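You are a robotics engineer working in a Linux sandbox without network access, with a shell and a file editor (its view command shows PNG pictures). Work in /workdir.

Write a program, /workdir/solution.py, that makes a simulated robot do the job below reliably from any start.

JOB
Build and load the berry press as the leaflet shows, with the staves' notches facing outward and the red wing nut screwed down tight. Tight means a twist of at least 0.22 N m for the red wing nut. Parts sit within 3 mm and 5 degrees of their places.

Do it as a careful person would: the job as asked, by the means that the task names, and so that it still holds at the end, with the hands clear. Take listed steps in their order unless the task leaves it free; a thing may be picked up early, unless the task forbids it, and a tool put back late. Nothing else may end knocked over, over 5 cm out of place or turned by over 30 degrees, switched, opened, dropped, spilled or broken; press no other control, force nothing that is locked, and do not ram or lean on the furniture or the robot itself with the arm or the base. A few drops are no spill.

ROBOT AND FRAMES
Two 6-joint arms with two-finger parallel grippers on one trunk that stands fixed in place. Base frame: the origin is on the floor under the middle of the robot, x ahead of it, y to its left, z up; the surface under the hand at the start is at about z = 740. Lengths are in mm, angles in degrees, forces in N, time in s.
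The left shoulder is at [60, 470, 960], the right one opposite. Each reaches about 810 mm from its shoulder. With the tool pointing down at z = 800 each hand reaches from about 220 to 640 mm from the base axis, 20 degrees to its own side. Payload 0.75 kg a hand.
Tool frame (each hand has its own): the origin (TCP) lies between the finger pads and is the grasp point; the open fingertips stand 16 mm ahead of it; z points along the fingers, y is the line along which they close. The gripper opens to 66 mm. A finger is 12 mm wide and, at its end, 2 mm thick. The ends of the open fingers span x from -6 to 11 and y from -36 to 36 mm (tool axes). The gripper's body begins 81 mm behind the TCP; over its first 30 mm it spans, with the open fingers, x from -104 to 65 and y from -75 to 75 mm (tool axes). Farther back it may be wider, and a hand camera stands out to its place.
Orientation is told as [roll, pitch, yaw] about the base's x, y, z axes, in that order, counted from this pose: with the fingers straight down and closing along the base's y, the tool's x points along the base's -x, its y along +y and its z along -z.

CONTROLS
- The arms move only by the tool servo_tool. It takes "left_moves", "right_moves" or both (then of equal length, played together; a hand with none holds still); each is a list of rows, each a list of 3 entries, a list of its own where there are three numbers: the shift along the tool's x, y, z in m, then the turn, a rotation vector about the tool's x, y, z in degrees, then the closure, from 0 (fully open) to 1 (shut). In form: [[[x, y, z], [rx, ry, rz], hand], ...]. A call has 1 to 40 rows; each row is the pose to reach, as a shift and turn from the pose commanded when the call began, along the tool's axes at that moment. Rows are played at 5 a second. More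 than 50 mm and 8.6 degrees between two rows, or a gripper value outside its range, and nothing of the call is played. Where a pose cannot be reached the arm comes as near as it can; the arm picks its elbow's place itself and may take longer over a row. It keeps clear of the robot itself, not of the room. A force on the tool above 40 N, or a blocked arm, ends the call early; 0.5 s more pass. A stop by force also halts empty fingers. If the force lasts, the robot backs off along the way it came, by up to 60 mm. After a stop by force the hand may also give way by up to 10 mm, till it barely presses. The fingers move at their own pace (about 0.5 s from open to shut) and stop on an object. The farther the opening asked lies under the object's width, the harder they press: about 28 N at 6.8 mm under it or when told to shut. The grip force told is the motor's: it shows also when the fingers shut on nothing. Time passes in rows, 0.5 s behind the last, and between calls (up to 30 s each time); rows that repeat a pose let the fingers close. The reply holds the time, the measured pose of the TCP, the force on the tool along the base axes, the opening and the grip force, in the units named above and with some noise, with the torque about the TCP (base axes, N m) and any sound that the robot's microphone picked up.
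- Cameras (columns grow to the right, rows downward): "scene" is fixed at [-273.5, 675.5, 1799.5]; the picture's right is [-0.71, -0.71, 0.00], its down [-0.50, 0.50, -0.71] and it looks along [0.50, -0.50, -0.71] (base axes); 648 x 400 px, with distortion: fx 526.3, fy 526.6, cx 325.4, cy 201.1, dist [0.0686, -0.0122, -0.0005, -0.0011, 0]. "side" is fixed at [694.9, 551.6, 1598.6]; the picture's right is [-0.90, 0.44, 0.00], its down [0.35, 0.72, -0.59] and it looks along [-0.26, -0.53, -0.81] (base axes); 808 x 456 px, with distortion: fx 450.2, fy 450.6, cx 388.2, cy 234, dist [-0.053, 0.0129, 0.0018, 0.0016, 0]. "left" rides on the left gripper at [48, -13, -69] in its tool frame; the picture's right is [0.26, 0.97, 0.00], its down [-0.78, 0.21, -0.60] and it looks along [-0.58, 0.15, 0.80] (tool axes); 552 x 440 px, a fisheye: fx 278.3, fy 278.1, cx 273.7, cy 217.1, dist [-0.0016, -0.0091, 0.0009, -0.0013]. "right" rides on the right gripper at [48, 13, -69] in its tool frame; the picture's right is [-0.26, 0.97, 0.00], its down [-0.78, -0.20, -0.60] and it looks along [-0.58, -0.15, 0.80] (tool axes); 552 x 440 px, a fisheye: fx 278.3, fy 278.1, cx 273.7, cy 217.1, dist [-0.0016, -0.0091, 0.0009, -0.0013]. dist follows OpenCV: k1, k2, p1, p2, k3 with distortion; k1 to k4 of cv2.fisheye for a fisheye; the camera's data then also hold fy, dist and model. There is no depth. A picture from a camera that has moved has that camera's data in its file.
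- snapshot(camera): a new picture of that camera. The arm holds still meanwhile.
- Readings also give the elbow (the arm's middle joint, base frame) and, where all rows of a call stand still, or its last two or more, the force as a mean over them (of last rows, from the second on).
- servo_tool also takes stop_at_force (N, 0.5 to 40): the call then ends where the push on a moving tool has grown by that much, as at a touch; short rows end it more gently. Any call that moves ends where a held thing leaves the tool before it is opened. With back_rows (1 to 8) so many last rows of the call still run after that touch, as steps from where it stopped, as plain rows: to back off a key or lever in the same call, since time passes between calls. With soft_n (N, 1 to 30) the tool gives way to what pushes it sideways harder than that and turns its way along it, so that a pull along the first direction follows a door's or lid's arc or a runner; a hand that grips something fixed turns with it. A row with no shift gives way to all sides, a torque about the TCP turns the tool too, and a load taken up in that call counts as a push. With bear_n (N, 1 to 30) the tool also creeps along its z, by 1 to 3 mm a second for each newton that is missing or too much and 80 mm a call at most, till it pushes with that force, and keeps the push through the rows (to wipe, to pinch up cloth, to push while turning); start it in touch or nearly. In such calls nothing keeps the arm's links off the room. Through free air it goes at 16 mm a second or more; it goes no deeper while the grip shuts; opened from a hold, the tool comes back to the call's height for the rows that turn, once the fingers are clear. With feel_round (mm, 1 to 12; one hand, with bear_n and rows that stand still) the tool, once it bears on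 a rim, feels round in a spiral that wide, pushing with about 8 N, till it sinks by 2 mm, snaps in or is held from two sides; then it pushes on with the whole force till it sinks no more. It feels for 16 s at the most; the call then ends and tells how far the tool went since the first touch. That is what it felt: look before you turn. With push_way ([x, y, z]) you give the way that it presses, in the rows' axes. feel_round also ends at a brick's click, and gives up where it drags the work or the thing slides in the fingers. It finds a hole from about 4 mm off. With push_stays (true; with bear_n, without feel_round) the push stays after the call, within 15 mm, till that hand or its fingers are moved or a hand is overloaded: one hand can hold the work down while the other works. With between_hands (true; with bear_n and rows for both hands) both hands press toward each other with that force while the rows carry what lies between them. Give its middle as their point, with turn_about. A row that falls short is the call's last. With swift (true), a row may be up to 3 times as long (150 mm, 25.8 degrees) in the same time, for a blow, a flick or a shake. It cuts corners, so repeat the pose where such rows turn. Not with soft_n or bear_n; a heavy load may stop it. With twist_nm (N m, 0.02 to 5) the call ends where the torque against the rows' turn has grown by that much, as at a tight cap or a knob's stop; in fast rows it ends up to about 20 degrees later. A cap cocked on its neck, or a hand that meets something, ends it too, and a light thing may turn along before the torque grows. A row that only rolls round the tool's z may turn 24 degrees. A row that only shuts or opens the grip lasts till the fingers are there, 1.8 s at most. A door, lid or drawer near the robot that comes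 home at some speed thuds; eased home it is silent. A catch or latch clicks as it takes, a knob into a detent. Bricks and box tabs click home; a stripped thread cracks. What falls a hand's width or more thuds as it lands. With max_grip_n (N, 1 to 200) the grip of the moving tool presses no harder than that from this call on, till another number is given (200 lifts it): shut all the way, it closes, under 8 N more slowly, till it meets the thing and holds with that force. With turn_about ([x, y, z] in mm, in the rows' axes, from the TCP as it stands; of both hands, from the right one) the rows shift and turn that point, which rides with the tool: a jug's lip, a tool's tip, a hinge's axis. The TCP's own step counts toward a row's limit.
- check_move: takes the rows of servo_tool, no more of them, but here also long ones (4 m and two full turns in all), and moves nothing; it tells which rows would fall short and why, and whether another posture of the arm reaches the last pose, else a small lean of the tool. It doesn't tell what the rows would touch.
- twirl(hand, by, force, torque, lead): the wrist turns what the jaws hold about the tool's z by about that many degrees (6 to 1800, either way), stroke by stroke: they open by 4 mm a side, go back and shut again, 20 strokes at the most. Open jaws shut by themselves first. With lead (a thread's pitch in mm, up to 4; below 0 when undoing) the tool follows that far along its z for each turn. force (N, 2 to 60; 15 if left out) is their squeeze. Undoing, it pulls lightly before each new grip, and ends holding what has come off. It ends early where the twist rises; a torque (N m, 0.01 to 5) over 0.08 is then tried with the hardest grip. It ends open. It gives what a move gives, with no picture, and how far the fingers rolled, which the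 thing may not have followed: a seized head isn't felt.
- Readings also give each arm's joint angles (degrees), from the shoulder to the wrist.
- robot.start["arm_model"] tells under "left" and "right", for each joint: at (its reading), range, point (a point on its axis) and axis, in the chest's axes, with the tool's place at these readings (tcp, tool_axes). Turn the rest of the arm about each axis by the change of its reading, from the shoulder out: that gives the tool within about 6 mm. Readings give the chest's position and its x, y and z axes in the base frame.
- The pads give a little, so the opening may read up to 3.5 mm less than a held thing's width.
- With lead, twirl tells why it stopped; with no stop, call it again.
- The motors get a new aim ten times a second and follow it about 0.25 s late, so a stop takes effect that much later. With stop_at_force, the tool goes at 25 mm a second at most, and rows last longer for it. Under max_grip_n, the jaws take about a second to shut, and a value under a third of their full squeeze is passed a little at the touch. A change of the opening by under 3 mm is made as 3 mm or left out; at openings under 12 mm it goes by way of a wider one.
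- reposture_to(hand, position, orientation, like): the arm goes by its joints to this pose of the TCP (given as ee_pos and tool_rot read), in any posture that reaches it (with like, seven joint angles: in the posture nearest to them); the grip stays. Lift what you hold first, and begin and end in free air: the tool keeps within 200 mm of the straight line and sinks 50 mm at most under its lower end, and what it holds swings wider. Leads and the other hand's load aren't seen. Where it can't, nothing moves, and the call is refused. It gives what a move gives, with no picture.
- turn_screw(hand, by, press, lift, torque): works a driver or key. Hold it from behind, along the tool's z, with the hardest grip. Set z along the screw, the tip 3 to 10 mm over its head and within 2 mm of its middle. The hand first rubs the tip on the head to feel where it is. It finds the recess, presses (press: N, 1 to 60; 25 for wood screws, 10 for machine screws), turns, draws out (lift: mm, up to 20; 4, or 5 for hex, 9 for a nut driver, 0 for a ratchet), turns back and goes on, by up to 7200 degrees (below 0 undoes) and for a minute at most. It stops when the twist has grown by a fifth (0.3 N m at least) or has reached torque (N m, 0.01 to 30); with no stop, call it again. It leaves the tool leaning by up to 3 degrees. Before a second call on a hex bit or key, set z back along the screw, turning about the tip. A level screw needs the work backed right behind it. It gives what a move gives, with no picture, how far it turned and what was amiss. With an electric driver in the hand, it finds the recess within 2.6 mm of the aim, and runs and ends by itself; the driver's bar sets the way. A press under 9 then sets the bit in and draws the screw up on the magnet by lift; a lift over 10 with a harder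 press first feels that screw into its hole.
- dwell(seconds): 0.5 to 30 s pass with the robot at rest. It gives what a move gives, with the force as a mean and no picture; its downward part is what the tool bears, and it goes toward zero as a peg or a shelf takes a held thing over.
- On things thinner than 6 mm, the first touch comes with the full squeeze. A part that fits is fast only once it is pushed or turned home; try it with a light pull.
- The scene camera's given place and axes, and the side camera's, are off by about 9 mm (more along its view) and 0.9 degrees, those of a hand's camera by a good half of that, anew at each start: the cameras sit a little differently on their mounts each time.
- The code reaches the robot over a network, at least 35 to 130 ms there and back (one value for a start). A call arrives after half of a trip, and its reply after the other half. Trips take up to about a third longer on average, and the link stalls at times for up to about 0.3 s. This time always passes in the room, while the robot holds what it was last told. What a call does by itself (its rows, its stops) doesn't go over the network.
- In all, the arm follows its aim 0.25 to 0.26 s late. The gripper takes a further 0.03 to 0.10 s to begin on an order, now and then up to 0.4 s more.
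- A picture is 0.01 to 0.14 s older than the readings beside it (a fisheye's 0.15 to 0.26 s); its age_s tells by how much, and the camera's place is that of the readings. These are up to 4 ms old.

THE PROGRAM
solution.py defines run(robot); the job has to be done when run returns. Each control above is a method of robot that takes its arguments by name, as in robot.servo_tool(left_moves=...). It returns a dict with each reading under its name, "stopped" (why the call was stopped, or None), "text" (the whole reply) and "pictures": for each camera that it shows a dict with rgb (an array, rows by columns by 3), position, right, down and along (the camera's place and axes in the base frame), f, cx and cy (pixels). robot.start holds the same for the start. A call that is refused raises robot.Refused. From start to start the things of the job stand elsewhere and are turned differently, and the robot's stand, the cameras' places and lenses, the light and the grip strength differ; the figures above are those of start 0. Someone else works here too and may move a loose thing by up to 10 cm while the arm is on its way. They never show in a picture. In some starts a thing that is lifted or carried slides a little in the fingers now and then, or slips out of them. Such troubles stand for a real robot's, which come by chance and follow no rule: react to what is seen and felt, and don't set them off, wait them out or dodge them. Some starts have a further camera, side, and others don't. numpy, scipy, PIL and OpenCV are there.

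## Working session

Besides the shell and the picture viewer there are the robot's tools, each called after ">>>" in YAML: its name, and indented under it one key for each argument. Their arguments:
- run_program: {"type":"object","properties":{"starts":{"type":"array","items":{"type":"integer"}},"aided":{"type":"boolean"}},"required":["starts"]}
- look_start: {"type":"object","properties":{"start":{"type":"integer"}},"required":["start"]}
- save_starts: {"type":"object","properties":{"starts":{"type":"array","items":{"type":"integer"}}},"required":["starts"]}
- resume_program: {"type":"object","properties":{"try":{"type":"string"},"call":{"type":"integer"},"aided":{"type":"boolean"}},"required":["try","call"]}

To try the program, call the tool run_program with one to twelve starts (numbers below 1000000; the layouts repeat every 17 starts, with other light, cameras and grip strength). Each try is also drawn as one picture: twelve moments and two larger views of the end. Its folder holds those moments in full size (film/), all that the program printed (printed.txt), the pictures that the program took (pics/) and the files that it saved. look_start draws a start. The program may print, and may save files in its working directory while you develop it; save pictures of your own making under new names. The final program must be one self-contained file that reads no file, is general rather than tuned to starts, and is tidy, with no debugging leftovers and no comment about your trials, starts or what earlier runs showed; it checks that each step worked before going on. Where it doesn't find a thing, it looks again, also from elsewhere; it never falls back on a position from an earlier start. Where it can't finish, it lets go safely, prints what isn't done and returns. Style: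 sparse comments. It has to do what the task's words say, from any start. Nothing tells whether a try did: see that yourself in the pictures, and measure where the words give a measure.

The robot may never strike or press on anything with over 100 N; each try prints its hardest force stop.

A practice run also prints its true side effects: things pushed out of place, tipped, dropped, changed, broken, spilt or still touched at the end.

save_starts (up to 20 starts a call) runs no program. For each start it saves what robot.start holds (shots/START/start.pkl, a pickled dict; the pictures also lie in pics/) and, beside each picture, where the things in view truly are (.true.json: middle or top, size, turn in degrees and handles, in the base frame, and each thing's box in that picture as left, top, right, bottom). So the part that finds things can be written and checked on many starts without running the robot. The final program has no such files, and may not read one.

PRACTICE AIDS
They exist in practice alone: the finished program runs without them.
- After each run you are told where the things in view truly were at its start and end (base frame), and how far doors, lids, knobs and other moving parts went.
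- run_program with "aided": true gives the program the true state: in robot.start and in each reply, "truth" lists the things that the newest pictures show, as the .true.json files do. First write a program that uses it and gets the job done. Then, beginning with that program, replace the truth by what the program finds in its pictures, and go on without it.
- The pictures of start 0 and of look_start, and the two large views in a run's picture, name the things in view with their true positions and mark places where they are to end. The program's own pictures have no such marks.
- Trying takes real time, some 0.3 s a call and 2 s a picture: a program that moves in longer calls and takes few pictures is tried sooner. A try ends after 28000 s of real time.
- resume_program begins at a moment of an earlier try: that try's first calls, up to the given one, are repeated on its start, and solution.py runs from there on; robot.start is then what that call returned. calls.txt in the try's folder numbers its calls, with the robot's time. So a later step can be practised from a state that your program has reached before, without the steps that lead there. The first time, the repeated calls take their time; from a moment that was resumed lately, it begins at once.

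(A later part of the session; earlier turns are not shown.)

```bash
cd /workdir && ls && wc -l src/*.py && cat build.py
```

```text
build.py
dev
lg
pics
runs
shots
solution.py
src
start0
tmp
   91 src/10_geom.py
   37 src/15_kin.py
  137 src/18_shape.py
   41 src/20_shapes.py
   27 src/22_base.py
   73 src/24_parts.py
   48 src/30_view.py
   29 src/32_colours.py
  161 src/35_fit.py
  131 src/37_find.py
   44 src/38_calib.py
  190 src/40_arm.py
  160 src/45_plan.py
  282 src/50_bench.py
  132 src/55_planner.py
  246 src/60_hands.py
  207 src/70_job.py
 2036 total
"""build.py [final | RUN CALL] [extra.py]"""
import sys,glob,re
src=''.join(open(f).read() for f in sorted(glob.glob('/workdir/src/*.py'))); a=sys.argv[1:]
if a[:1]==['final']:
    src=''.join(l for l in src.splitlines(True) if not l.rstrip().endswith('#D'))
else:
    if a and a[-1].endswith('.py'): src+='\n'+open(a.pop()).read()
    h=open('/workdir/dev/harness.py').read()
    if a: h=h.replace('RESUME = None','RESUME = %r'%('%s/ck/%s.pkl'%(glob.glob('/workdir/runs/%s*'%a[0])[0],a[1])))
    src+=h
compile(src,'solution.py','exec'); open('/workdir/solution.py','w').write(src); print(src.count('\n'),'lines')
```

```bash
cd /workdir && cat src/60_hands.py
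```

```text
# ---------------------------------------------------------------- handling

GENTLE = (7, 3)
NUDGE = 3.0
SLACK = {BAG: 6, HOOP: 4}  # the fingers may open no wider between these and the staves


class Snagged(Exception):
    """The held part can't go on into its seat as it is."""


class Handler(Planner):
    rack_known = False

    def roomy(self, arm, T):
        return self.relief().room(apply(T, hand_cloud(arm.side, OPEN))) >= 7.5

    def pick(self, thing, arm, grasp, T, rise):
        """Looks at a part from just behind the grasp and takes it; False if it isn't as expected."""
        kind, twist = thing.kind, inv(thing.T) @ T
        hover = T @ grasp.T @ pose(z=-BACK)
        opening = OPEN if abs(wrap(yaw_of(twist), kind.period)) > 1 else grasp.opening
        wide = OPEN if self.roomy(arm, hover) else opening
        if abs(arm.width - wide) > 4:
            arm.open(wide)
        self.travel(arm, hover)
        if not self.sight(arm, thing) or max(gap(T, thing.T @ twist)) > 12:
            thing.failures[arm.side, grasp] += 0.5
            return False
        if thing.amiss and thing.seat.play and not thing.seat.rejects(inv(self.base) @ thing.T):
            log('fine after all', kind.name, thing.seat.error(inv(self.base) @ thing.T), true_error(self, thing))  #D
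            thing.amiss = False
            return False
        goal = thing.T @ twist @ grasp.entry
        near = goal @ pose(z=-28)
        arm.closure = 1 - opening / OPEN
        arm.follow(arm.line(goal @ pose(z=-38)) + arm.line(near, goal @ pose(z=-38)))
        arm.settle(near, within=1.2)
        arm.move(goal, GENTLE)
        arm.settle(goal, within=1.8)
        arm.close(200)
        log('gripped', arm.width, grasp.width, arm.squeeze, change(goal, arm.tool))  #D
        if kind is STAVE and 12 < arm.width < 15:
            arm.open(17)
            arm.move(shifted(arm.tool, 5 * EZ), GENTLE)
            arm.close(200)
            log('gripped again', arm.width, change(goal, arm.tool))  #D
        if not -4.5 < arm.width - grasp.width < 3.5:
            thing.failures[arm.side, grasp] += 1
            self.release(arm, opening)
            return False
        off = offset(inv(arm.tool) @ thing.T @ twist @ grasp.T) * [1, 0, 1, 0, 1, 0]
        arm.held, arm.grasp, arm.grip, arm.girth = thing, grasp, motion(off) @ inv(grasp.T), arm.width
        thing.seat, thing.amiss = None, False
        arm.move(shifted(arm.tool, rise * EZ), GENTLE, rest=0)
        return True

    def sight(self, arm, thing):
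        """Measures a part's pose from near by; False if it isn't there."""
        kind = thing.kind
        mates = [t for t in self.of(kind) if norm(t.T[:3, 3] - thing.T[:3, 3]) < 110 and bool(t.seat) == bool(thing.seat)]
        doubt = (1.5, 1.5, 0.5, 1, 1, 3) if thing.seat else (1.5, 1.5, 0, 1, 1, 2) if kind is STAVE else (6, 6, 0, 0, 0, 6)
        view, bodies = self.look(arm, {t: doubt for t in mates}, bool(thing.seat), 26)
        if kind is STAVE and not self.rack_known:
            self.rack_known = True
            self.flip_staves()
            flipped = self.look(arm, {t: doubt for t in mates}, False, 26, arm.view(view.pic))[1]
            log('rack', [round(sum(b[t].score for t in mates), 1) for b in (bodies, flipped)])  #D
            if sum(flipped[t].score - bodies[t].score for t in mates) > 0:
                return False
            self.flip_staves()
        good = merit(view, bodies[thing])
        log('sight', kind.name, 'score %.2f merit %.2f' % (bodies[thing].score, good), bodies[thing].d, change(arm.tool, view.tool))  #D
        if bodies[thing].score < 0.35 or (good < 0.08 and not thing.seat):
            if not thing.seat:
                self.find(thing)
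            return False
        arm.adopt(view)
        thing.T = bodies[thing].T
        return True

    def flip_staves(self):
        for thing in self.of(STAVE):
            thing.T = thing.T @ pose(yaw=180)

    def aim(self, arm, goal, seat, reach=6):
        """Looks at the held part and its seat; returns the tool pose that puts the one in the other."""
        doubts = {t: (0.7, 0.7, 0.5, 0.7, 0.7, 1) for t in self.things if t.seat and seat.kind not in (BAG, STAVE)}
        if not self.register(arm, doubts, reach):
            self.find_base()
            raise Snagged
        arm.bias = 0.8 * arm.bias + 0.2 * arm.offset
        if arm.askew:
            raise Snagged
        return goal @ inv(arm.grip)

    def align(self, arm, goal, seat, height):
        """Steadies the held part that high over its goal, by eye; returns the tool pose at the goal."""
        for _ in range(3):
            T = goal @ inv(arm.grip)
            arm.settle(lean_to_reach(arm.side, shifted(T, height * EZ), arm.grip[:3, 3]), arm.grip[:3, 3], 0.7)
            T = self.aim(arm, goal, seat)
            d = arm.miss(shifted(T, height * EZ), arm.grip[:3, 3])
            log('gate', d)  #D
            if norm(d[:2]) < 1.1 and norm(d[3:]) < 2.2:
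                break
        return T

    def present(self, arm, goal, seat, stray):
        """Brings the held part to rest just over the mouth of its seat; returns the tool pose under it at the goal's level."""
        frame, depth, gate = self.base @ seat.at, seat.depth, 8 if seat.narrow else 4
        start, goal = (frame @ shift @ inv(frame) @ goal for shift in (seat.aside, seat.mouth @ pose(*stray)))
        self.travel(arm, lean_to_reach(arm.side, shifted(start @ inv(arm.grip), (depth + 16) * EZ), arm.grip[:3, 3]))
        T = self.aim(arm, goal, seat, 16)
        over, low = (lean_to_reach(arm.side, shifted(T, (depth + h) * EZ), arm.grip[:3, 3]) for h in (14, gate))
        arm.follow(arm.line(over) + arm.line(low, over), GENTLE)
        return self.align(arm, goal, seat, depth + gate)

    @staticmethod
    def sink(arm, T, height, most=np.inf):
        """Lowers the held part straight down to that height over its goal; returns the height it has reached."""
        arm.move(shifted(arm.tool, max(arm.miss(T, arm.grip[:3, 3])[2] + height, -most) * EZ), CREEP, rest=1)
        log('sunk to', height, arm.miss(T, arm.grip[:3, 3]), arm.force)  #D
        return -arm.miss(T, arm.grip[:3, 3])[2]

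    def creep(self, arm, T, height):
        """Lowers the held part in small steps, and keeps it on its line."""
        for _ in range(int((-arm.miss(T, arm.grip[:3, 3])[2] - height) / 3) + 2):
            reached = self.sink(arm, T, height, 3)
            if reached < height + 1:
                break
            arm.steer(shifted(T, reached * EZ), arm.grip[:3, 3], 0.7)

    def lower(self, arm, goal, seat, stray):
        """Takes the held part down to its goal."""
        if seat.play and max(gap(arm.tool @ arm.grip, goal)) < 12:
            return self.bed(arm, goal, seat, NUDGE)
        T = self.present(arm, goal, seat, stray)
        grip = arm.grip
        if seat.narrow:
            self.creep(arm, T, seat.depth - 1)
        for height in seat.stages:
            reached = self.sink(arm, T, height)
            if reached > height + 7:
                raise Snagged
            if seat.kind is BOARD:
                self.look(arm)
                if gap(grip, arm.grip)[1] > 5:
                    raise Snagged
                arm.steer(shifted(T, reached * EZ), arm.grip[:3, 3], 0.9)
        if seat.play and not seat.fall:
            self.bed(arm, goal, seat, min(seat.stages) - 1)
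        elif not any(self.sink(arm, T, seat.fall - 2) < seat.fall + limit for limit in (1.5, 4.5)):
            raise Snagged

    def bed(self, arm, goal, seat, height):
        """The last millimetres into a seat that doesn't guide the part."""
        T = self.align(arm, goal, seat, height)
        height = self.sink(arm, T, 0.5)
        if height > 4.5:
            raise Snagged
        arm.settle(shifted(T, height * EZ), arm.grip[:3, 3], 0.8)

    def stand(self, arm, goal):
        """Takes the held part down to a place on the table."""
        T, point = goal @ inv(arm.grip), arm.grip[:3, 3]
        self.travel(arm, lean_to_reach(arm.side, shifted(T, 18 * EZ), point))
        arm.settle(lean_to_reach(arm.side, shifted(T, 8 * EZ), point), point, 3)
        if not any(self.sink(arm, T, -2) < limit for limit in (1.5, 14)):
            raise Snagged

    def put(self, arm, goal, seat, stray=(0, 0)):
        """Sets the held part down; where it hangs, backs off and returns False."""
        thing = arm.held
        try:
            if seat:
                self.lower(arm, goal, seat, stray)
            else:
                self.stand(arm, goal)
        except Snagged:
            log('SNAGGED', gap(inv(arm.grasp.T), arm.grip))  #D
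            arm.sag, low = SAG, apply(arm.tool @ arm.grip, thing.kind.shape.skin(4))[:, 2].min()
            arm.move(shifted(arm.tool, max(0, goal[2, 3] + clearance(seat) + 5 - low) * EZ), GENTLE)
            return False
        thing.T, thing.seat = goal, seat
        self.release(arm, min(arm.width + SLACK.get(thing.kind, OPEN), arm.grasp.opening + 2))
        if seat:
            self.inspect(arm, thing)
        return True

    def set_aside(self, arm):
        """Puts the held part on a free spot of the table."""
        kind, relief, home = arm.held.kind, self.relief(arm.held), SHOULDER[arm.side]
        grasp = copy(arm.grasp)
        for grasp.T, most in product((inv(arm.grip), arm.grasp.T), (4, 12)):
            for T in self.spots(kind, relief, lambda p: norm(p - arm.tool[:3, 3]) + 3 * abs(norm((p - home)[:2]) - 430)):
                cost, goal = station(arm.side, kind, T, grasp, relief, clearance(None))
                if cost < most + (lean_of(grasp.T @ DOWN) / 30) ** 2:
                    arm.grip = inv(grasp.T)
                    return self.put(arm, goal, None)
        return False

    def release(self, arm, opening):
        arm.ease()
        arm.open(opening)
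        hover = arm.tool @ pose(z=-BACK)
        arm.move(hover, (10, 3), rest=0)
        if self.roomy(arm, hover):
            arm.open()

    def inspect(self, arm, thing):
        """Measures how a part and its mate sit in their seats, and marks those that have to be set again."""
        pic = arm.picture()
        view, bodies = self.look(arm, {thing: (2, 2, 3, 3, 3, 3)}, True, 12, arm.view(pic))
        error = thing.seat.error(inv(self.base) @ bodies[thing].T)
        log('PLACED', thing.kind.name, 'score %.2f' % bodies[thing].score, error)  #D
        mates = [thing]
        if thing.seat.play and error[2] < 4:
            mates = [t for t in self.of(thing.kind) if t.seat]
            for t in mates:
                t.T = pose(*t.T[:2, 3], TABLE + t.seat.at[2, 3], yaw_of(t.T))
            view, bodies = self.look(arm, {t: (2, 2, 0, 0, 0, 3) for t in mates}, True, 12, arm.view(pic))
        arm.adopt(view)
        for t in mates:
            if t is thing or bodies[t].score > 0.55:
                t.T = bodies[t].T
                t.amiss = t.seat.rejects(inv(self.base) @ t.T)
            log('seated' if t is thing else 'mate', t.kind.name, 'score %.2f' % bodies[t].score, t.seat.error(inv(self.base) @ t.T), 'AMISS' * t.amiss, true_error(self, t))  #D

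    def recover(self, arm):
        """After a move that was cut short: lifts the hand clear, and finds the part again if it has fallen."""
        thing = arm.held
        dropped = thing and arm.width < arm.girth / 2
        log('RECOVER', thing and thing.kind.name, 'held' * bool(arm.held), 'dropped' * bool(dropped), arm.tool[:3, 3], arm.width)  #D
        arm.sync()
        if dropped:
            thing.T, arm.held = pose(*(arm.tool @ arm.grip)[:2, 3], thing.kind.level, yaw_of(arm.tool @ arm.grip)), None
        elif not arm.held:
            arm.open(max(arm.width, 14))
        arm.move(lean_to_reach(arm.side, shifted(arm.tool, 30 * EZ), np.zeros(3)), GENTLE)
        if dropped:
            arm.move(lean_to_reach(arm.side, shifted(arm.tool, 40 * EZ), np.zeros(3)))
            arm.open()
            self.find(thing)
```

```bash
cd /workdir && cat src/70_job.py
```

```text
# ---------------------------------------------------------------- the job

TURNING = Grasp((0, 0, 15), 0, 0, 33.2, 16, pad=(0, 0, 8))
PITCH, SEATED, TWIST = 2.3, 181.2, 0.35
ROLL, RISE = 168.0, 26.0


class Builder(Handler):
    def draw_base(self):
        for _ in range(8):
            side, shift, hindrances = self.better_place()
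            log('base at', offset(self.base), 'awkward', self.awkwardness(self.base[:3, 3]), 'shift', side, shift)  #D
            if shift is None:
                return
            if hindrances:
                self.carry(self.clearing(hindrances[0], shift), hindrances[0].kind)
                continue
            arm, T = self.arms[side], self.rim_grasp(side, shift)
            self.travel(arm, T @ pose(z=-60))
            if not self.check_base(arm):
                self.find_base()
                continue
            arm.open(15)
            arm.move(T @ pose(z=-24))
            arm.settle(T @ pose(z=-20), within=1)
            arm.move(T, CREEP)
            arm.close(200)
            log('rim', change(T, arm.tool))  #D
            self.drag(arm, shift)
            arm.open(13)
            arm.sag = SAG
            arm.move(arm.tool @ pose(z=-70))
            arm.open()
            if not self.place_base(arm):
                self.find_base()

    def drag(self, arm, shift):
        """Draws the base by its rim, keeping the fingers from climbing out."""
        start, moved = arm.tool, np.zeros(3)
        aim = shifted(start, -10 * EZ)
        for _ in range(20):
            if norm(shift - moved) < 5 or arm.width < 2:
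                break
            last, aim = aim, shifted(aim, (shift - moved) * min(1, 20 / norm(shift - moved)))
            arm.sag = SAG
            try:
                arm.follow(arm.line(aim, last), (3, 2), rest=0)
                aim = shifted(aim, np.clip(0.5 * (arm.force[2] - 1), -5, 5) * EZ)
            except Slipped:
                aim = shifted(start, change(start, arm.tool)[:3] * [1, 1, 0] - 8 * EZ)
            moved = change(start, arm.tool)[:3] * [1, 1, 0]
            log('drag', change(start, arm.tool), change(arm.tool, aim)[:3], arm.width, arm.force)  #D
        arm.sag = SAG
        arm.follow([joints(arm.side, shifted(start, moved))], CREEP)
        self.base = shifted(self.base, moved)

    def carry(self, move, kind):
        if not move:
            raise Unfinished('no way was found to move the ' + kind.name)
        thing, arm, grasp, T, goal, seat = move
        log('move', arm.side, GRASPS[kind].index(grasp), 'lean %.0f' % lean_of(T @ grasp.T @ DOWN), T[:3, 3], goal[:3, 3], bool(seat))  #D
        base, rise = self.base, clearance(thing.seat)
        if seat and seat.play and thing.seat is seat:
            goal, rise = min((goal @ pose(yaw=a) for a in range(0, 360, kind.period)), key=lambda G: gap(G, T)[1]), NUDGE
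        for attempt in range(8):
            try:
                if not arm.held and (attempt or not self.pick(thing, arm, grasp, T, rise)):
                    return
                if attempt > 4 or (seat and (arm.askew or self.base is not base)):
                    done = self.set_aside(arm)
                else:
                    done = self.put(arm, goal, seat, polar(135 * attempt, 1.2 * (attempt > 0))[:2])
                if done:
                    return
            except Slipped:
                self.recover(arm)
            thing.failures[arm.side, grasp] += 0.5
        raise Unfinished('the ' + kind.name + ' could not be put down')

    def fill(self, seats):
        """Fills seats of one kind, the farthest first, and sets again what sits badly."""
        kind, resets = seats[0].kind, Counter()
        seats = sorted(seats, key=lambda s: -norm((self.base @ s.at)[:3, 3] - SHOULDER['left']))
        for _ in range(14 + 3 * len(seats)):
            done = [t.seat for t in self.of(kind) if t.seat and (not t.amiss or resets[t.seat] > 2)]
            seat = next((s for s in seats if s not in done), None)
            if seat is None:
                return
            there = [t for t in self.of(kind) if t.seat is seat]
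            resets[seat] += len(there)
            self.carry(self.plan(there or [t for t in self.of(kind) if t.seat not in seats[:seats.index(seat)]], seat), kind)
        raise Unfinished('the ' + kind.name + ' would not go into its place')

    def hub(self, arm, nut):
        """The tool's pose on the nut that leaves the wrist the longest stroke."""
        poses = [pose(*self.base[:2, 3], nut.T[2, 3], yaw_of(nut.T) + a) @ TURNING.T for a in (0, 180)]
        return min(poses, key=lambda T: (joints(arm.side, T)[5] - arm.offset[5] + ROLL) % 360)

    def sight_nut(self, arm, nut):
        """Measures how high the nut stands on the spindle and how it is turned."""
        pic, fits = arm.picture(), []
        for spin in (0, 60, -60):
            body = Body(NUT.parts, pose(*self.base[:2, 3], nut.T[2, 3], yaw_of(nut.T) + spin), (0.5, 0.5, 4, 1, 1, 20))
            swing(arm.view(pic), body, [[0], [0], span(6, 2), [0], [0], span(32, 4)])
            nut.T, expected = body.T, nut.T
            view, bodies = self.look(arm, {nut: (0.5, 0.5, 3, 1, 1, 6)}, True, 12, arm.view(pic))
            fits.append((bodies[nut].score, view, bodies[nut].T))
            nut.T = expected
            log('nut %.2f' % bodies[nut].score, offset(inv(self.base) @ bodies[nut].T), body.d[[2, 5]], bodies[nut].d[[2, 5]])  #D
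            if bodies[nut].score > 0.45:
                break
        _, view, nut.T = max(fits, key=lambda f: f[0])
        arm.adopt(view)

    def stroke(self, arm, nut):
        """Turns the nut on as far as the wrist goes; True if the twist has risen to the mark."""
        arm.roll(joints(arm.side, self.hub(arm, nut))[5] - (arm.q + arm.offset)[5], 23)
        self.sight_nut(arm, nut)
        goal = self.hub(arm, nut)
        spin = joints(arm.side, goal)[5] - (arm.q + arm.offset)[5]
        if abs(spin) > 5:
            arm.roll(spin, 23)
        arm.settle(goal @ pose(z=-RISE), within=1)
        arm.move(goal, GENTLE)
        arm.settle(goal, within=1)
        arm.close(200)
        start, tight = arm.q[5], False
        try:
            if abs(arm.width - TURNING.width) < 4:
                arm.roll(ROLL - start, 3 if nut.T[2, 3] < TABLE + SEATED + 4 else 12, twist_nm=TWIST)
        except Slipped as why:
            tight = 'torque' in str(why)
        log('stroke', arm.q[5] - start, arm.width, change(goal, arm.tool)[:3], arm.force, arm.reply[arm.side + '_wrist_torque'], tight)  #D
        nut.T = shifted(nut.T @ pose(yaw=start - arm.q[5]), PITCH * (start - arm.q[5]) / 360 * EZ)
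        if not arm.synced:
            arm.sync()
        arm.ease()
        arm.open(TURNING.opening)
        arm.move(shifted(arm.tool, RISE * EZ), (10, 3), rest=0)
        return tight

    def screw(self):
        nut, = self.of(NUT)
        arm = min(self.arms.values(), key=lambda arm: norm((self.base[:3, 3] - SHOULDER[arm.side])[:2]))
        arm.open(TURNING.opening)
        self.travel(arm, lean_to_reach(arm.side, self.hub(arm, nut) @ pose(z=-RISE), np.zeros(3)))
        stops = 0
        for _ in range(30):
            try:
                stops = (stops + 1) * (self.stroke(arm, nut) and nut.T[2, 3] < TABLE + SEATED + 4)
                if stops == 2:
                    self.sight_nut(arm, nut)  #D
                    return
            except Slipped:
                self.recover(arm)
        raise Unfinished('the wing nut would not come tight')

    def persist(self, step, *arguments):
        """Takes a step up again after a move of it was cut short."""
        for attempt in range(4):
            try:
                if attempt and self.busy:
                    self.recover(self.busy)
                    if self.busy.held and not self.set_aside(self.busy):
                        continue
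                return step(*arguments)
            except Slipped as reason:
                why = reason
        raise Unfinished('the arm was stopped: %s' % why)

    def build(self):
        for step in (self.survey, self.draw_base):
            if step.__name__ in self.__dict__.setdefault('passed', []): continue  #D
            self.persist(step)
            self.passed.append(step.__name__); mark(self, step.__name__)  #D
        for kind, seats in SEATS.items():
            self.persist(self.fill, seats)
            if kind is BOARD:
                self.of(HOOP)[0].amiss = True
                self.persist(self.fill, SEATS[HOOP])
            mark(self, seats[0].kind.name)  #D
        self.persist(self.screw)

    def leave(self):
        """Lets go of what is held and takes the hands away."""
        arm = self.busy
        for _ in range(3 if arm else 0):
            try:
                if arm.held:
                    arm.move(shifted(arm.tool, self.relief(arm.held).drop(apply(arm.tool @ arm.grip, arm.held.kind.shape.skin(4))) * -EZ), CREEP)
                    self.release(arm, arm.width + 8)
                return self.park(arm)
            except Slipped:
                arm.sync()
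                arm.open(arm.width + 8)


def run(robot):
    builder = Builder(robot)
    builder = revive(builder)  #D
    try:
        builder.build()
    except Unfinished as reason:
        print('Not finished:', reason)
    builder.leave()
```

```bash
cd /workdir && cat src/50_bench.py src/55_planner.py
```

```text
# ---------------------------------------------------------------- the bench

class Seat:
    """A place on the press: its pose on the base and the depth to which it holds a part.

    The part comes from `aside` to the `mouth` and goes down by `stages`; into a `narrow` one it creeps.
    It slides home by itself from the height `fall`. Where the seat doesn't guide it, `play` is how far off it may end.
    """

    def __init__(self, kind, at, depth, stages, aside=(0, 0), mouth=(0, 0), narrow=False, fall=0.0, play=None):
        self.kind, self.at, self.depth, self.stages = kind, at, depth, stages
        self.aside, self.mouth, self.narrow, self.fall, self.play = pose(*aside), pose(*mouth), narrow, fall, play

    def error(self, T):
        """How far a part at this pose on the base is from its place, along and about the seat's axes."""
        T = inv(self.at) @ T
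        spin = wrap(yaw_of(T), self.kind.period) * (self.kind not in (PLATE, NUT))
        return np.r_[apply(T, self.kind.middle) - self.kind.middle, lean_of(T), spin]

    def rejects(self, T):
        d = self.error(T)
        return bool(d[2] > 4 or (abs(d[4]) > 3.3 and self.kind is not STAVE) or (self.play and norm(d[:2]) > self.play))


LOAD, THREAD = FLOOR + 62, 195.0
SEATS = {
    BAG: [Seat(BAG, pose(yaw=a) @ pose(y=29.5, z=FLOOR), 17.5, [7.5], (0, 12), play=1.9) for a in (0, 180)],
    STAVE: [Seat(STAVE, pose(yaw=a) @ pose(y=62.7, z=FLOOR), 17.5, [7.5], (0, 8)) for a in range(0, 360, 36)],
    HOOP: [Seat(HOOP, pose(z=FLOOR + 77.6), 18, [], fall=10.5, play=1.7)],
    BOARD: [Seat(BOARD, pose(yaw=a) @ pose(y=27.5, z=LOAD), 33, [29, 24, 18], (0, 12), (0, -1.6), narrow=True, play=2.2)
            for a in (0, 180)],
    BLOCK: [Seat(BLOCK, pose(yaw=a) @ pose(x=24, z=LOAD + 13.7), 27, [17, 6], (10, 0), (2, 0), play=2.0) for a in (0, 180)],
    PLATE: [Seat(PLATE, pose(z=LOAD + 49.7), SPINDLE_TOP - LOAD - 49.7, [49, 43, 30], narrow=True)],
    NUT: [Seat(NUT, pose(z=THREAD), SPINDLE_TOP - THREAD, [11], narrow=True, fall=3)],
}
SWEEPS = ([(-5, 250, -5), (25, 250, -5), (55, 270, -5), (55, 470, 8), (25, 470, 8), (-5, 470, 8)],
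          [(-20, 380, 0), (10, 360, 0), (40, 360, 0), (70, 400, 0), (40, 520, 15), (10, 520, 15), (10, 210, -15), (40, 210, -15)])
ARM_DOUBT = (4, 4, 3, 0.6, 0.6, 0.6)
PLAY = {BAG: (1.0, 1, 2.5, 1.5, 4, 5), HOOP: (2.5, 0.7, 2.5, 4, 5, 2.5)}


class Unfinished(Exception):
    pass


class Bench:
    """What is known of the table, and the ways to look at it and to move over it."""

    def __init__(self, robot):
        self.arms = {side: Arm(robot, side) for side in SHOULDER}
        self.base = self.front = self.busy = None
        self.things, self.fixtures, self.walls = [], [], np.zeros((0, 3))

    def of(self, kind):
        return [thing for thing in self.things if thing.kind is kind]

    def relief(self, *without):
        press = apply(self.base, np.vstack([BASE.skin(1.5), SPINDLE.skin(1.5), SPOUT.skin(1.5)]))
        loose = [thing.points() for thing in self.things + self.fixtures if thing not in without]
        return Relief(np.vstack([press, self.walls + 330 * EZ] + loose))

    @staticmethod
    def outlook(side, angle, radius, tilt, z=1030):
        angle *= -np.sign(SHOULDER[side][1])
        return pose(*(SHOULDER[side] + polar(angle, radius))[:2], z, angle) @ turn(EY * -tilt) @ DOWN

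    def cloud(self, arm):
        """Points of the hand and its load in the tool's frame, and the lowest of them."""
        if arm.held:
            shape = arm.held.kind.shape
            return np.vstack([hand_cloud(arm.side, round(arm.width)), apply(arm.grip, shape.skin(4))]), arm.grip[:3, 3]
        return hand_cloud(arm.side, round(arm.width)), np.array([4.0, 0, 16])

    def travel(self, arm, goal):
        if self.busy not in (None, arm):
            self.park(self.busy)
        self.busy = arm
        if not arm.synced:
            arm.sync()
        path = route(arm.side, arm.tool, goal, *self.cloud(arm), self.relief(arm.held), 780 if arm.held else 825)
        arm.sag = SAG
        arm.follow(path + np.linspace(0, arm.offset - arm.bias, len(path)), CARRY if arm.held else FAST)
        arm.offset = arm.bias
        log('arrived', change(goal, arm.tool))  #D

    def park(self, arm):
        self.busy = None
        goal = self.outlook(arm.side, -10, 260, 0, 1060)
        if self.base is None:
            arm.follow([joints(arm.side, goal)], FAST, 0)
        else:
            self.travel(arm, goal)
        self.busy = None

    def sweep(self, arm, goals):
        shots = []
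        for goal in goals:
            if self.base is None:
                arm.follow([joints(arm.side, goal)], FAST)
            else:
                self.travel(arm, goal)
            shots.append((arm.picture(), arm.q))
        self.park(arm)
        return shots

    def closeups(self, side):
        """Tool poses from which an arm sees the base from as near as it can."""
        for aslant in (-25, 25):
            yaw = heading(self.base[:3, 3] - SHOULDER[side]) + aslant
            reach = (self.base[:3, 3] - polar(yaw, 110) - SHOULDER[side]) * [1, 1, 0]
            p = SHOULDER[side] + unit(reach) * min(norm(reach), 590)
            yield lean_to_reach(side, pose(*p[:2], 985, yaw) @ DOWN, np.zeros(3))

    def tune_arms(self, shots):
        base, offsets = calibrate([arm.view(*shot) for arm in shots for shot in shots[arm]])
        if base is not None:
            self.base = base
            for arm in shots:
                arm.offset = arm.bias = offsets[arm.side]
            log('base', offset(base), offsets)  #D

    def survey(self):
        """Looks the table over, tunes cameras and arms on the base, and notes where the parts are."""
        for arm in self.arms.values():
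            arm.sync()
            self.park(arm)
        shots = {arm: [] for arm in self.arms.values()}
        for places in SWEEPS:
            for arm in shots:
                shots[arm] += self.sweep(arm, [self.outlook(arm.side, *place) for place in places])
                arm.tune_camera(shots[arm])
            self.tune_arms(shots)
            if self.base is None:
                continue
            for arm in shots:
                shots[arm] += self.sweep(arm, self.closeups(arm.side))
            self.tune_arms(shots)
            views = [arm.view(*shot) for arm in shots for shot in shots[arm]]
            self.front, self.walls, self.things, self.fixtures = table_front(views), walls(views), [], []
            log('front', self.front)  #D
            if min([self.gather(views, kind) for kind in (HOOP, STAVE, BAG, NUT, PLATE, BLOCK, BOARD)]) > 0.3:
                break
        if self.base is None:
            raise Unfinished('the press base was not found')

    def overlooks(self, p):
        """Arms and tool poses from which a point of the table and its surroundings can be seen."""
        side = min(SHOULDER, key=lambda side: norm(p - SHOULDER[side]))
        reach, inward = (p - SHOULDER[side])[:2], -np.sign(SHOULDER[side][1])
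        for aslant, short in ((0, 70), (14, 150), (-14, 150), (0, 0)):
            radius = np.clip(norm(reach) - short, 210, 470)
            tilt = np.clip((norm(reach) - short - radius) / 6, -15, 20)
            yield self.arms[side], self.outlook(side, np.clip(inward * heading(reach) + aslant, -30, 70), radius, tilt)

    def find(self, thing):
        """Looks for a part that isn't where it was thought to be: first near that place, then all over the table."""
        kind, p, views = thing.kind, thing.T[:3, 3], []
        log('LOST', kind.name, p)  #D
        self.things.remove(thing)
        ghost = Thing(kind, thing.T)
        tours = [[place] for place in self.overlooks(p)]
        tours += [[(arm, self.outlook(side, *place)) for place in sweep] for sweep in SWEEPS for side, arm in self.arms.items()]
        for tour in tours:
            self.fixtures.append(ghost)
            for arm, goal in tour:
                self.travel(arm, goal)
                views.append(arm.view())
            self.fixtures.remove(ghost)
            if self.gather(views[-len(tour):], kind, 0.2 if tour is tours[-1] else 0.3):
                self.things[-1].failures = thing.failures
                return
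        raise Unfinished('the ' + kind.name + ' was not found again')

    def check_base(self, arm):
        view, bodies = self.look(arm, press=True, reach=20)
        if view.score > 0.5:
            arm.adopt(view)
        return view.score > 0.5

    def place_base(self, arm):
        """Measures where the base has been shifted to, and takes along what is seated on it; False if it isn't seen."""
        pic, steady, fits = arm.picture(), (1, 1, 3, 0.5, 0.5, 0.3), []
        found = sight_base(arm.view(pic), steady, yaw_of(self.base))
        load = [(t.kind.shape, inv(self.base) @ t.T) for t in self.things if t.seat]
        for spin in span(18, 9):
            view, body = arm.view(pic), Body(PRESS + load, (found[1] if found else self.base) @ pose(yaw=spin), (8, 8, 0, 0, 0, 3))
            fit(view, [body], steady, 24)
            fits.append((view, body))
        view, body = max(fits, key=lambda f: f[1].score)
        log('place base %.2f' % body.score, bool(found), change(self.base, body.T))  #D
        show(view, {'press': body})  #D
        if body.score < (0.42 if load else 0.63):
            return False
        for thing in self.things:
            thing.T = body.T @ inv(self.base) @ thing.T if thing.seat else thing.T
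        self.base = body.T
        arm.adopt(view)
        return True

    def find_base(self):
        for arm, goal in self.overlooks(self.base[:3, 3]):
            self.travel(arm, goal)
            if self.place_base(arm):
                return
        raise Unfinished('the press base was not found again')

    def vacant(self, kind, body):
        """Whether a body that was seen can be a further part, going by the ones that are known."""
        p, eye = apply(body.T, kind.middle), body.view.camera[:3, 3]
        if any(np.linalg.norm((t.points() - p)[:, :2], axis=1).min() < 8 for t in self.things):
            return False
        known = [(t.kind.shape, t.T, 1) for t in self.things]
        explained = covered(eye, eye + 3 * (apply(body.T @ kind.parts[0][1], kind.shape.skin(6)) - eye), known).mean()
        return explained < 0.5 and norm((p - self.base[:3, 3])[:2]) > 80 and p[0] > self.front - 50

    def gather(self, views, kind, least=0.2):
        """Adds the missing parts of a kind that the views show; returns the least merit among them."""
        merits = [1.0]
        for group, fixture, shifts in ((STAVE_ROWS, RACK, span(88, 44)), (BAG_PAIR, TRAY, [0])):
            best = group.shape is kind.shape and not self.of(kind) and spot_group(views, group, shifts)
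            if best and best.merit > least:
                facing = best.T @ pose(yaw=180 * (best.T[0, 1] > 0))
                self.things += [Thing(kind, facing @ at) for _, at in group.parts]
                self.fixtures.append(Thing(fixture, best.T))
                merits.append(best.merit)
                log('group', group.name, offset(best.T), best.merit)  #D
        if len(self.of(kind)) < len(SEATS[kind]):
            for body in sorted((body for view in views for body in spot(view, kind)), key=lambda b: -b.merit):
                if len(self.of(kind)) < len(SEATS[kind]) and body.merit > least and self.vacant(kind, body):
                    self.things.append(Thing(kind, body.T))
                    merits.append(body.merit)
                    log('found', kind.name, offset(body.T), body.merit)  #D
        return min(merits) * (len(self.of(kind)) == len(SEATS[kind]))

    @staticmethod
    def feel_grip(arm, view):
        """Measures how the part sits in the fingers: much as before, unless the picture speaks against that."""
        play = np.array(PLAY.get(arm.held.kind, (2.5, 0.7, 2.5, 1.5, 5, 2.5)))
        droop, twist = (span(2 * s, 2) if s > 3 else [0] for s in play[3::2])
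        kept, slid = (Body(arm.held.kind.parts, arm.grip, share * play, held=True, pivot=arm.grasp.pads) for share in (0.25, 1))
        swing(view, slid, [span(6, 2), [0], span(6, 2), droop, span(12, 1.5), twist])
        fit(view, [slid], reach=6)
        fit(view, [kept], reach=3)
        best = slid if slid.score > max(kept.score + 0.03, 0.32) else kept
        log('grip %.2f %.2f' % (kept.score, slid.score), best.d)  #D
        arm.grip = best.T

    def look(self, arm, doubts=None, press=False, reach=14, view=None):
        """Fits the press and the doubted things to a picture, and to a new one the held part; returns the view and the bodies."""
        fresh, view, doubts = not view, view or arm.view(), doubts or {}
        near = {'oak': 'tan' if press or arm.held else 'glossy oak', 'berry': 'pale berry', 'walnut': 'pale walnut'}
        view.masks.update({colour: view.mask(shade) for colour, shade in near.items()})
        if arm.held and fresh:
            self.feel_grip(arm, view)
        bodies = {'press': Body(PRESS, self.base, seen=press)}
        for thing in self.things:
            if thing is arm.held:
                bodies[thing] = Body(thing.kind.parts, arm.grip, held=True)
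            elif norm(thing.T[:3, 3] - view.camera[:3, 3]) < 330 or thing in doubts:
                middle = pose(*apply(thing.T, thing.kind.middle), yaw_of(thing.T))
                bodies[thing] = Body(thing.kind.parts, thing.T, doubts.get(thing, 0), pivot=middle, seen=thing in doubts)
        fit(view, list(bodies.values()), ARM_DOUBT, reach)
        show(view, bodies)  #D
        return view, bodies

    def register(self, arm, doubts=None, reach=16):
        """Measures where the hand is over the press, searching round the expected place; False if the press isn't there."""
        views = [self.look(arm, doubts, True, reach)[0]]
        for shift in sorted(product(span(24, 12), span(24, 12), [0]), key=norm):
            if views[-1].score > 0.43:
                break
            view = arm.view(views[0].pic)
            view.tool = shifted(view.tool, shift)
            views.append(self.look(arm, doubts, True, 16, view)[0])
        views[0].score += 0.1
        view = max(views, key=lambda view: view.score)
        log('aim %.2f' % (view.score - 0.1 * (view is views[0])), 'TRIES %d' % len(views) if len(views) > 1 else '', change(arm.tool, view.tool))  #D
        if view.score > 0.33:
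            arm.adopt(view)
        return view.score > 0.33


# ---------------------------------------------------------------- choosing moves

def clearance(seat):
    """How far a part has to rise to be free."""
    return seat.depth + 5 if seat else 20


class Planner(Bench):
    @staticmethod
    def holds(kind, T, relief, rise, how=station):
        """Cost and pose for each arm and grasp that can hold a part there."""
        found = {(side, grasp): how(side, kind, T, grasp, relief, rise) for side in SHOULDER for grasp in GRASPS[kind]}
        return {key: value for key, value in found.items() if value[0] < np.inf}

    def takes(self, thing):
        """The ways to take a part from where it is."""
        relief = self.relief(thing)
        found = self.holds(thing.kind, thing.T, relief, clearance(thing.seat))
        if thing.kind is BLOCK and not thing.seat and min([cost for cost, _ in found.values()], default=np.inf) > 4:
            askew = self.holds(BLOCK, thing.T, relief, clearance(None), skewed)
            found = {key: value for key, value in askew.items() if key[1].width < 30} | found
        return found

    def spots(self, kind, relief, order):
        """Free poses on the table, in the order of a cost of their places."""
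        places = [np.array([x, y, TABLE]) for x in np.arange(max(self.front + kind.radius - 10, 245), 640, 20) for y in range(-600, 601, 20)]
        cloud = kind.shape.skin(4) * [1, 1, 0]
        for p in sorted(places, key=order)[:500]:
            for yaw in range(0, kind.period, 45):
                if relief.room(apply(pose(*p, yaw), cloud)) >= 12:
                    yield pose(*p, yaw)

    def halts(self, thing, seat, relief):
        """Where a part may be put down to be taken up anew: the pose, and the seat if it is one."""
        for other in SEATS[thing.kind]:
            if other is not seat and all(t.seat is not other for t in self.things):
                yield self.base @ other.at, other
        for T in self.spots(thing.kind, relief, lambda p: max(norm((p - s)[:2]) for s in SHOULDER.values())):
            yield T, None

    def plan(self, things, seat):
        """The next move toward filling a seat: thing, arm, grasp, the thing's pose, its goal and the seat there."""
        kind, picks, options = seat.kind, {thing: self.takes(thing) for thing in things}, []
        if kind is STAVE:
            awkward = [t for t in things if picks[t] and min(cost + key[1].cost * 9 for key, (cost, _) in picks[t].items()) > 9]
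            things = [t for t in things if t.seat] or awkward or things
        relief = self.relief(*things[:len(things) == 1], *[t for t in things if t.seat is seat])
        if kind is HOOP:
            relief = self.relief(*things, *self.of(STAVE))
        ends = self.holds(kind, self.base @ seat.at, relief, clearance(seat), partial(station, period=15) if kind is NUT else station)

        def pair(thing, places, then, there):
            for key in picks[thing].keys() & places.keys():
                cost = picks[thing][key][0] + places[key][0] + key[1].cost + then + 2 * thing.failures[key]
                options.append((cost, thing, self.arms[key[0]], key[1], picks[thing][key][1], places[key][1], there))
        for thing in things:
            pair(thing, ends, 0, seat)
        if ends and min([o[0] for o in options], default=99) > (8 if seat.narrow else 11):
            thing = min(things, key=lambda t: min([cost for cost, _ in picks[t].values()], default=np.inf))
            first, last = (sorted(d, key=lambda key: d[key][0] + key[1].cost)[:14] for d in (picks[thing], ends))
            relief, enough = self.relief(thing), len(options) + 100
            for T, there in self.halts(thing, seat, relief) if first else ():
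                rise = clearance(there)
                onward = min(station(side, kind, T, grasp, relief, rise)[0] + ends[side, grasp][0] + grasp.cost for side, grasp in last)
                if onward < np.inf:
                    places = {key: station(key[0], kind, T, key[1], relief, rise) for key in (picks[thing] if there else first)}
                    extra = (7 if there.play else 3) if there else 20 if kind is STAVE else 3
                    pair(thing, {key: place for key, place in places.items() if place[0] < np.inf}, onward + extra, there)
                if len(options) > enough:
                    break
        best = min(options, key=lambda o: o[0], default=[np.inf])
        log('plan', kind.name, SEATS[kind].index(seat), 'cost %.1f' % best[0], len(ends), [len(p) for p in picks.values()])  #D
        return best[1:] if best[0] < np.inf else None

    @staticmethod
    def awkwardness(p):
        """About how many extra moves the job takes with the base at this point."""
        left, right = (norm((p - SHOULDER[side])[:2]) for side in ('left', 'right'))
        ring = np.array([p + polar(a, 62) for a in range(0, 360, 18)])
        far = [np.linalg.norm((ring - SHOULDER[side])[:, :2], axis=1) > 564 for side in ('left', 'right')]
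        if min(left, right) > 530 or (far[0] & far[1]).any():
            return 100 + min(left, right) / 100
        return far[0].sum() * 0.6 + np.clip((right - 570) / 16, 0, 7)

    def better_place(self):
        """A pull on the base that pays, if any: the arm, the shift, and the parts that lie in the way."""
        here = self.base[:3, 3]
        movable = [t for t in self.things if t.kind not in (STAVE, BAG)]
        fixed = np.vstack([t.points()[::5] for t in self.things + self.fixtures if t not in movable] + [self.walls])
        trees = [cKDTree(P[:, :2]) for P in [fixed] + [t.points()[::5] for t in movable]]
        feet = np.vstack([BASE.skin(4), SPOUT.skin(4)]) @ self.base[:3, :3].T
        feet = feet[np.linalg.norm(feet[:, :2], axis=1) > 100][::4, :2]

        def room(p):
            return np.array([min(tree.query(feet + p[:2])[0].min(), tree.query(p[:2])[0] - 98) for tree in trees])
        needed, best = np.minimum(room(here) - 1, 12), (self.awkwardness(here), None, None, [])
        for side, aslant, length in product(SHOULDER, span(24, 6), range(20, 200, 10)):
            shift = polar(heading(SHOULDER[side] - here) + aslant, length)
            goal = here + shift
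            cost = max(self.awkwardness(goal + polar(a, 7)) for a in (-45, 45)) + 1 + length / 120 + (aslant / 14) ** 2
            if cost >= best[0] or goal[0] < min(self.front + 100, here[0]) or room(goal)[0] < 18:
                continue
            blocked = (room(goal) < 18) | (np.array([room(p) for p in np.linspace(here, goal, 10)]) < needed).any(0)
            cost += 2.5 * blocked.sum()
            if not blocked[0] and cost < best[0] and self.rim_grasp(side, shift) is not None:
                best = cost, side, shift, [t for t, b in zip(movable, blocked[1:]) if b]
        return best[1:]

    def clearing(self, thing, shift):
        """A move that takes a part out of the way of the base."""
        kind, relief = thing.kind, self.relief(thing)
        picks = self.takes(thing)
        first = sorted(picks, key=lambda key: picks[key][0] + key[1].cost)[:10]
        track = np.linspace(self.base[:3, 3], self.base[:3, 3] + shift, 10)
        home = SHOULDER[min(SHOULDER, key=lambda side: norm(thing.T[:3, 3] - SHOULDER[side]))]

        def order(p):
            close = np.linalg.norm(track - p, axis=1).min() < 145 + kind.radius
            return norm(p - thing.T[:3, 3]) + 3 * max(0, abs(norm((p - home)[:2]) - 430) - 110) + 1e4 * close
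        for T in self.spots(kind, relief, order):
            for side, grasp in first:
                cost, goal = station(side, kind, T, grasp, relief, clearance(None))
                if cost < 3.5:
                    return thing, self.arms[side], grasp, picks[side, grasp][1], goal, None
        return None

    def rim_grasp(self, side, shift):
        """A tool pose on the base's rim from which an arm can draw it that way."""
        poses = [pose(*self.base[:3, 3], heading(shift)) @ Grasp((94.2, 0, 59.5), yaw, 0, 5).T for yaw in (90, 270)]
        return next((T for T in poses if reachable(side, T) and reachable(side, shifted(T, 1.3 * shift))), None)
```

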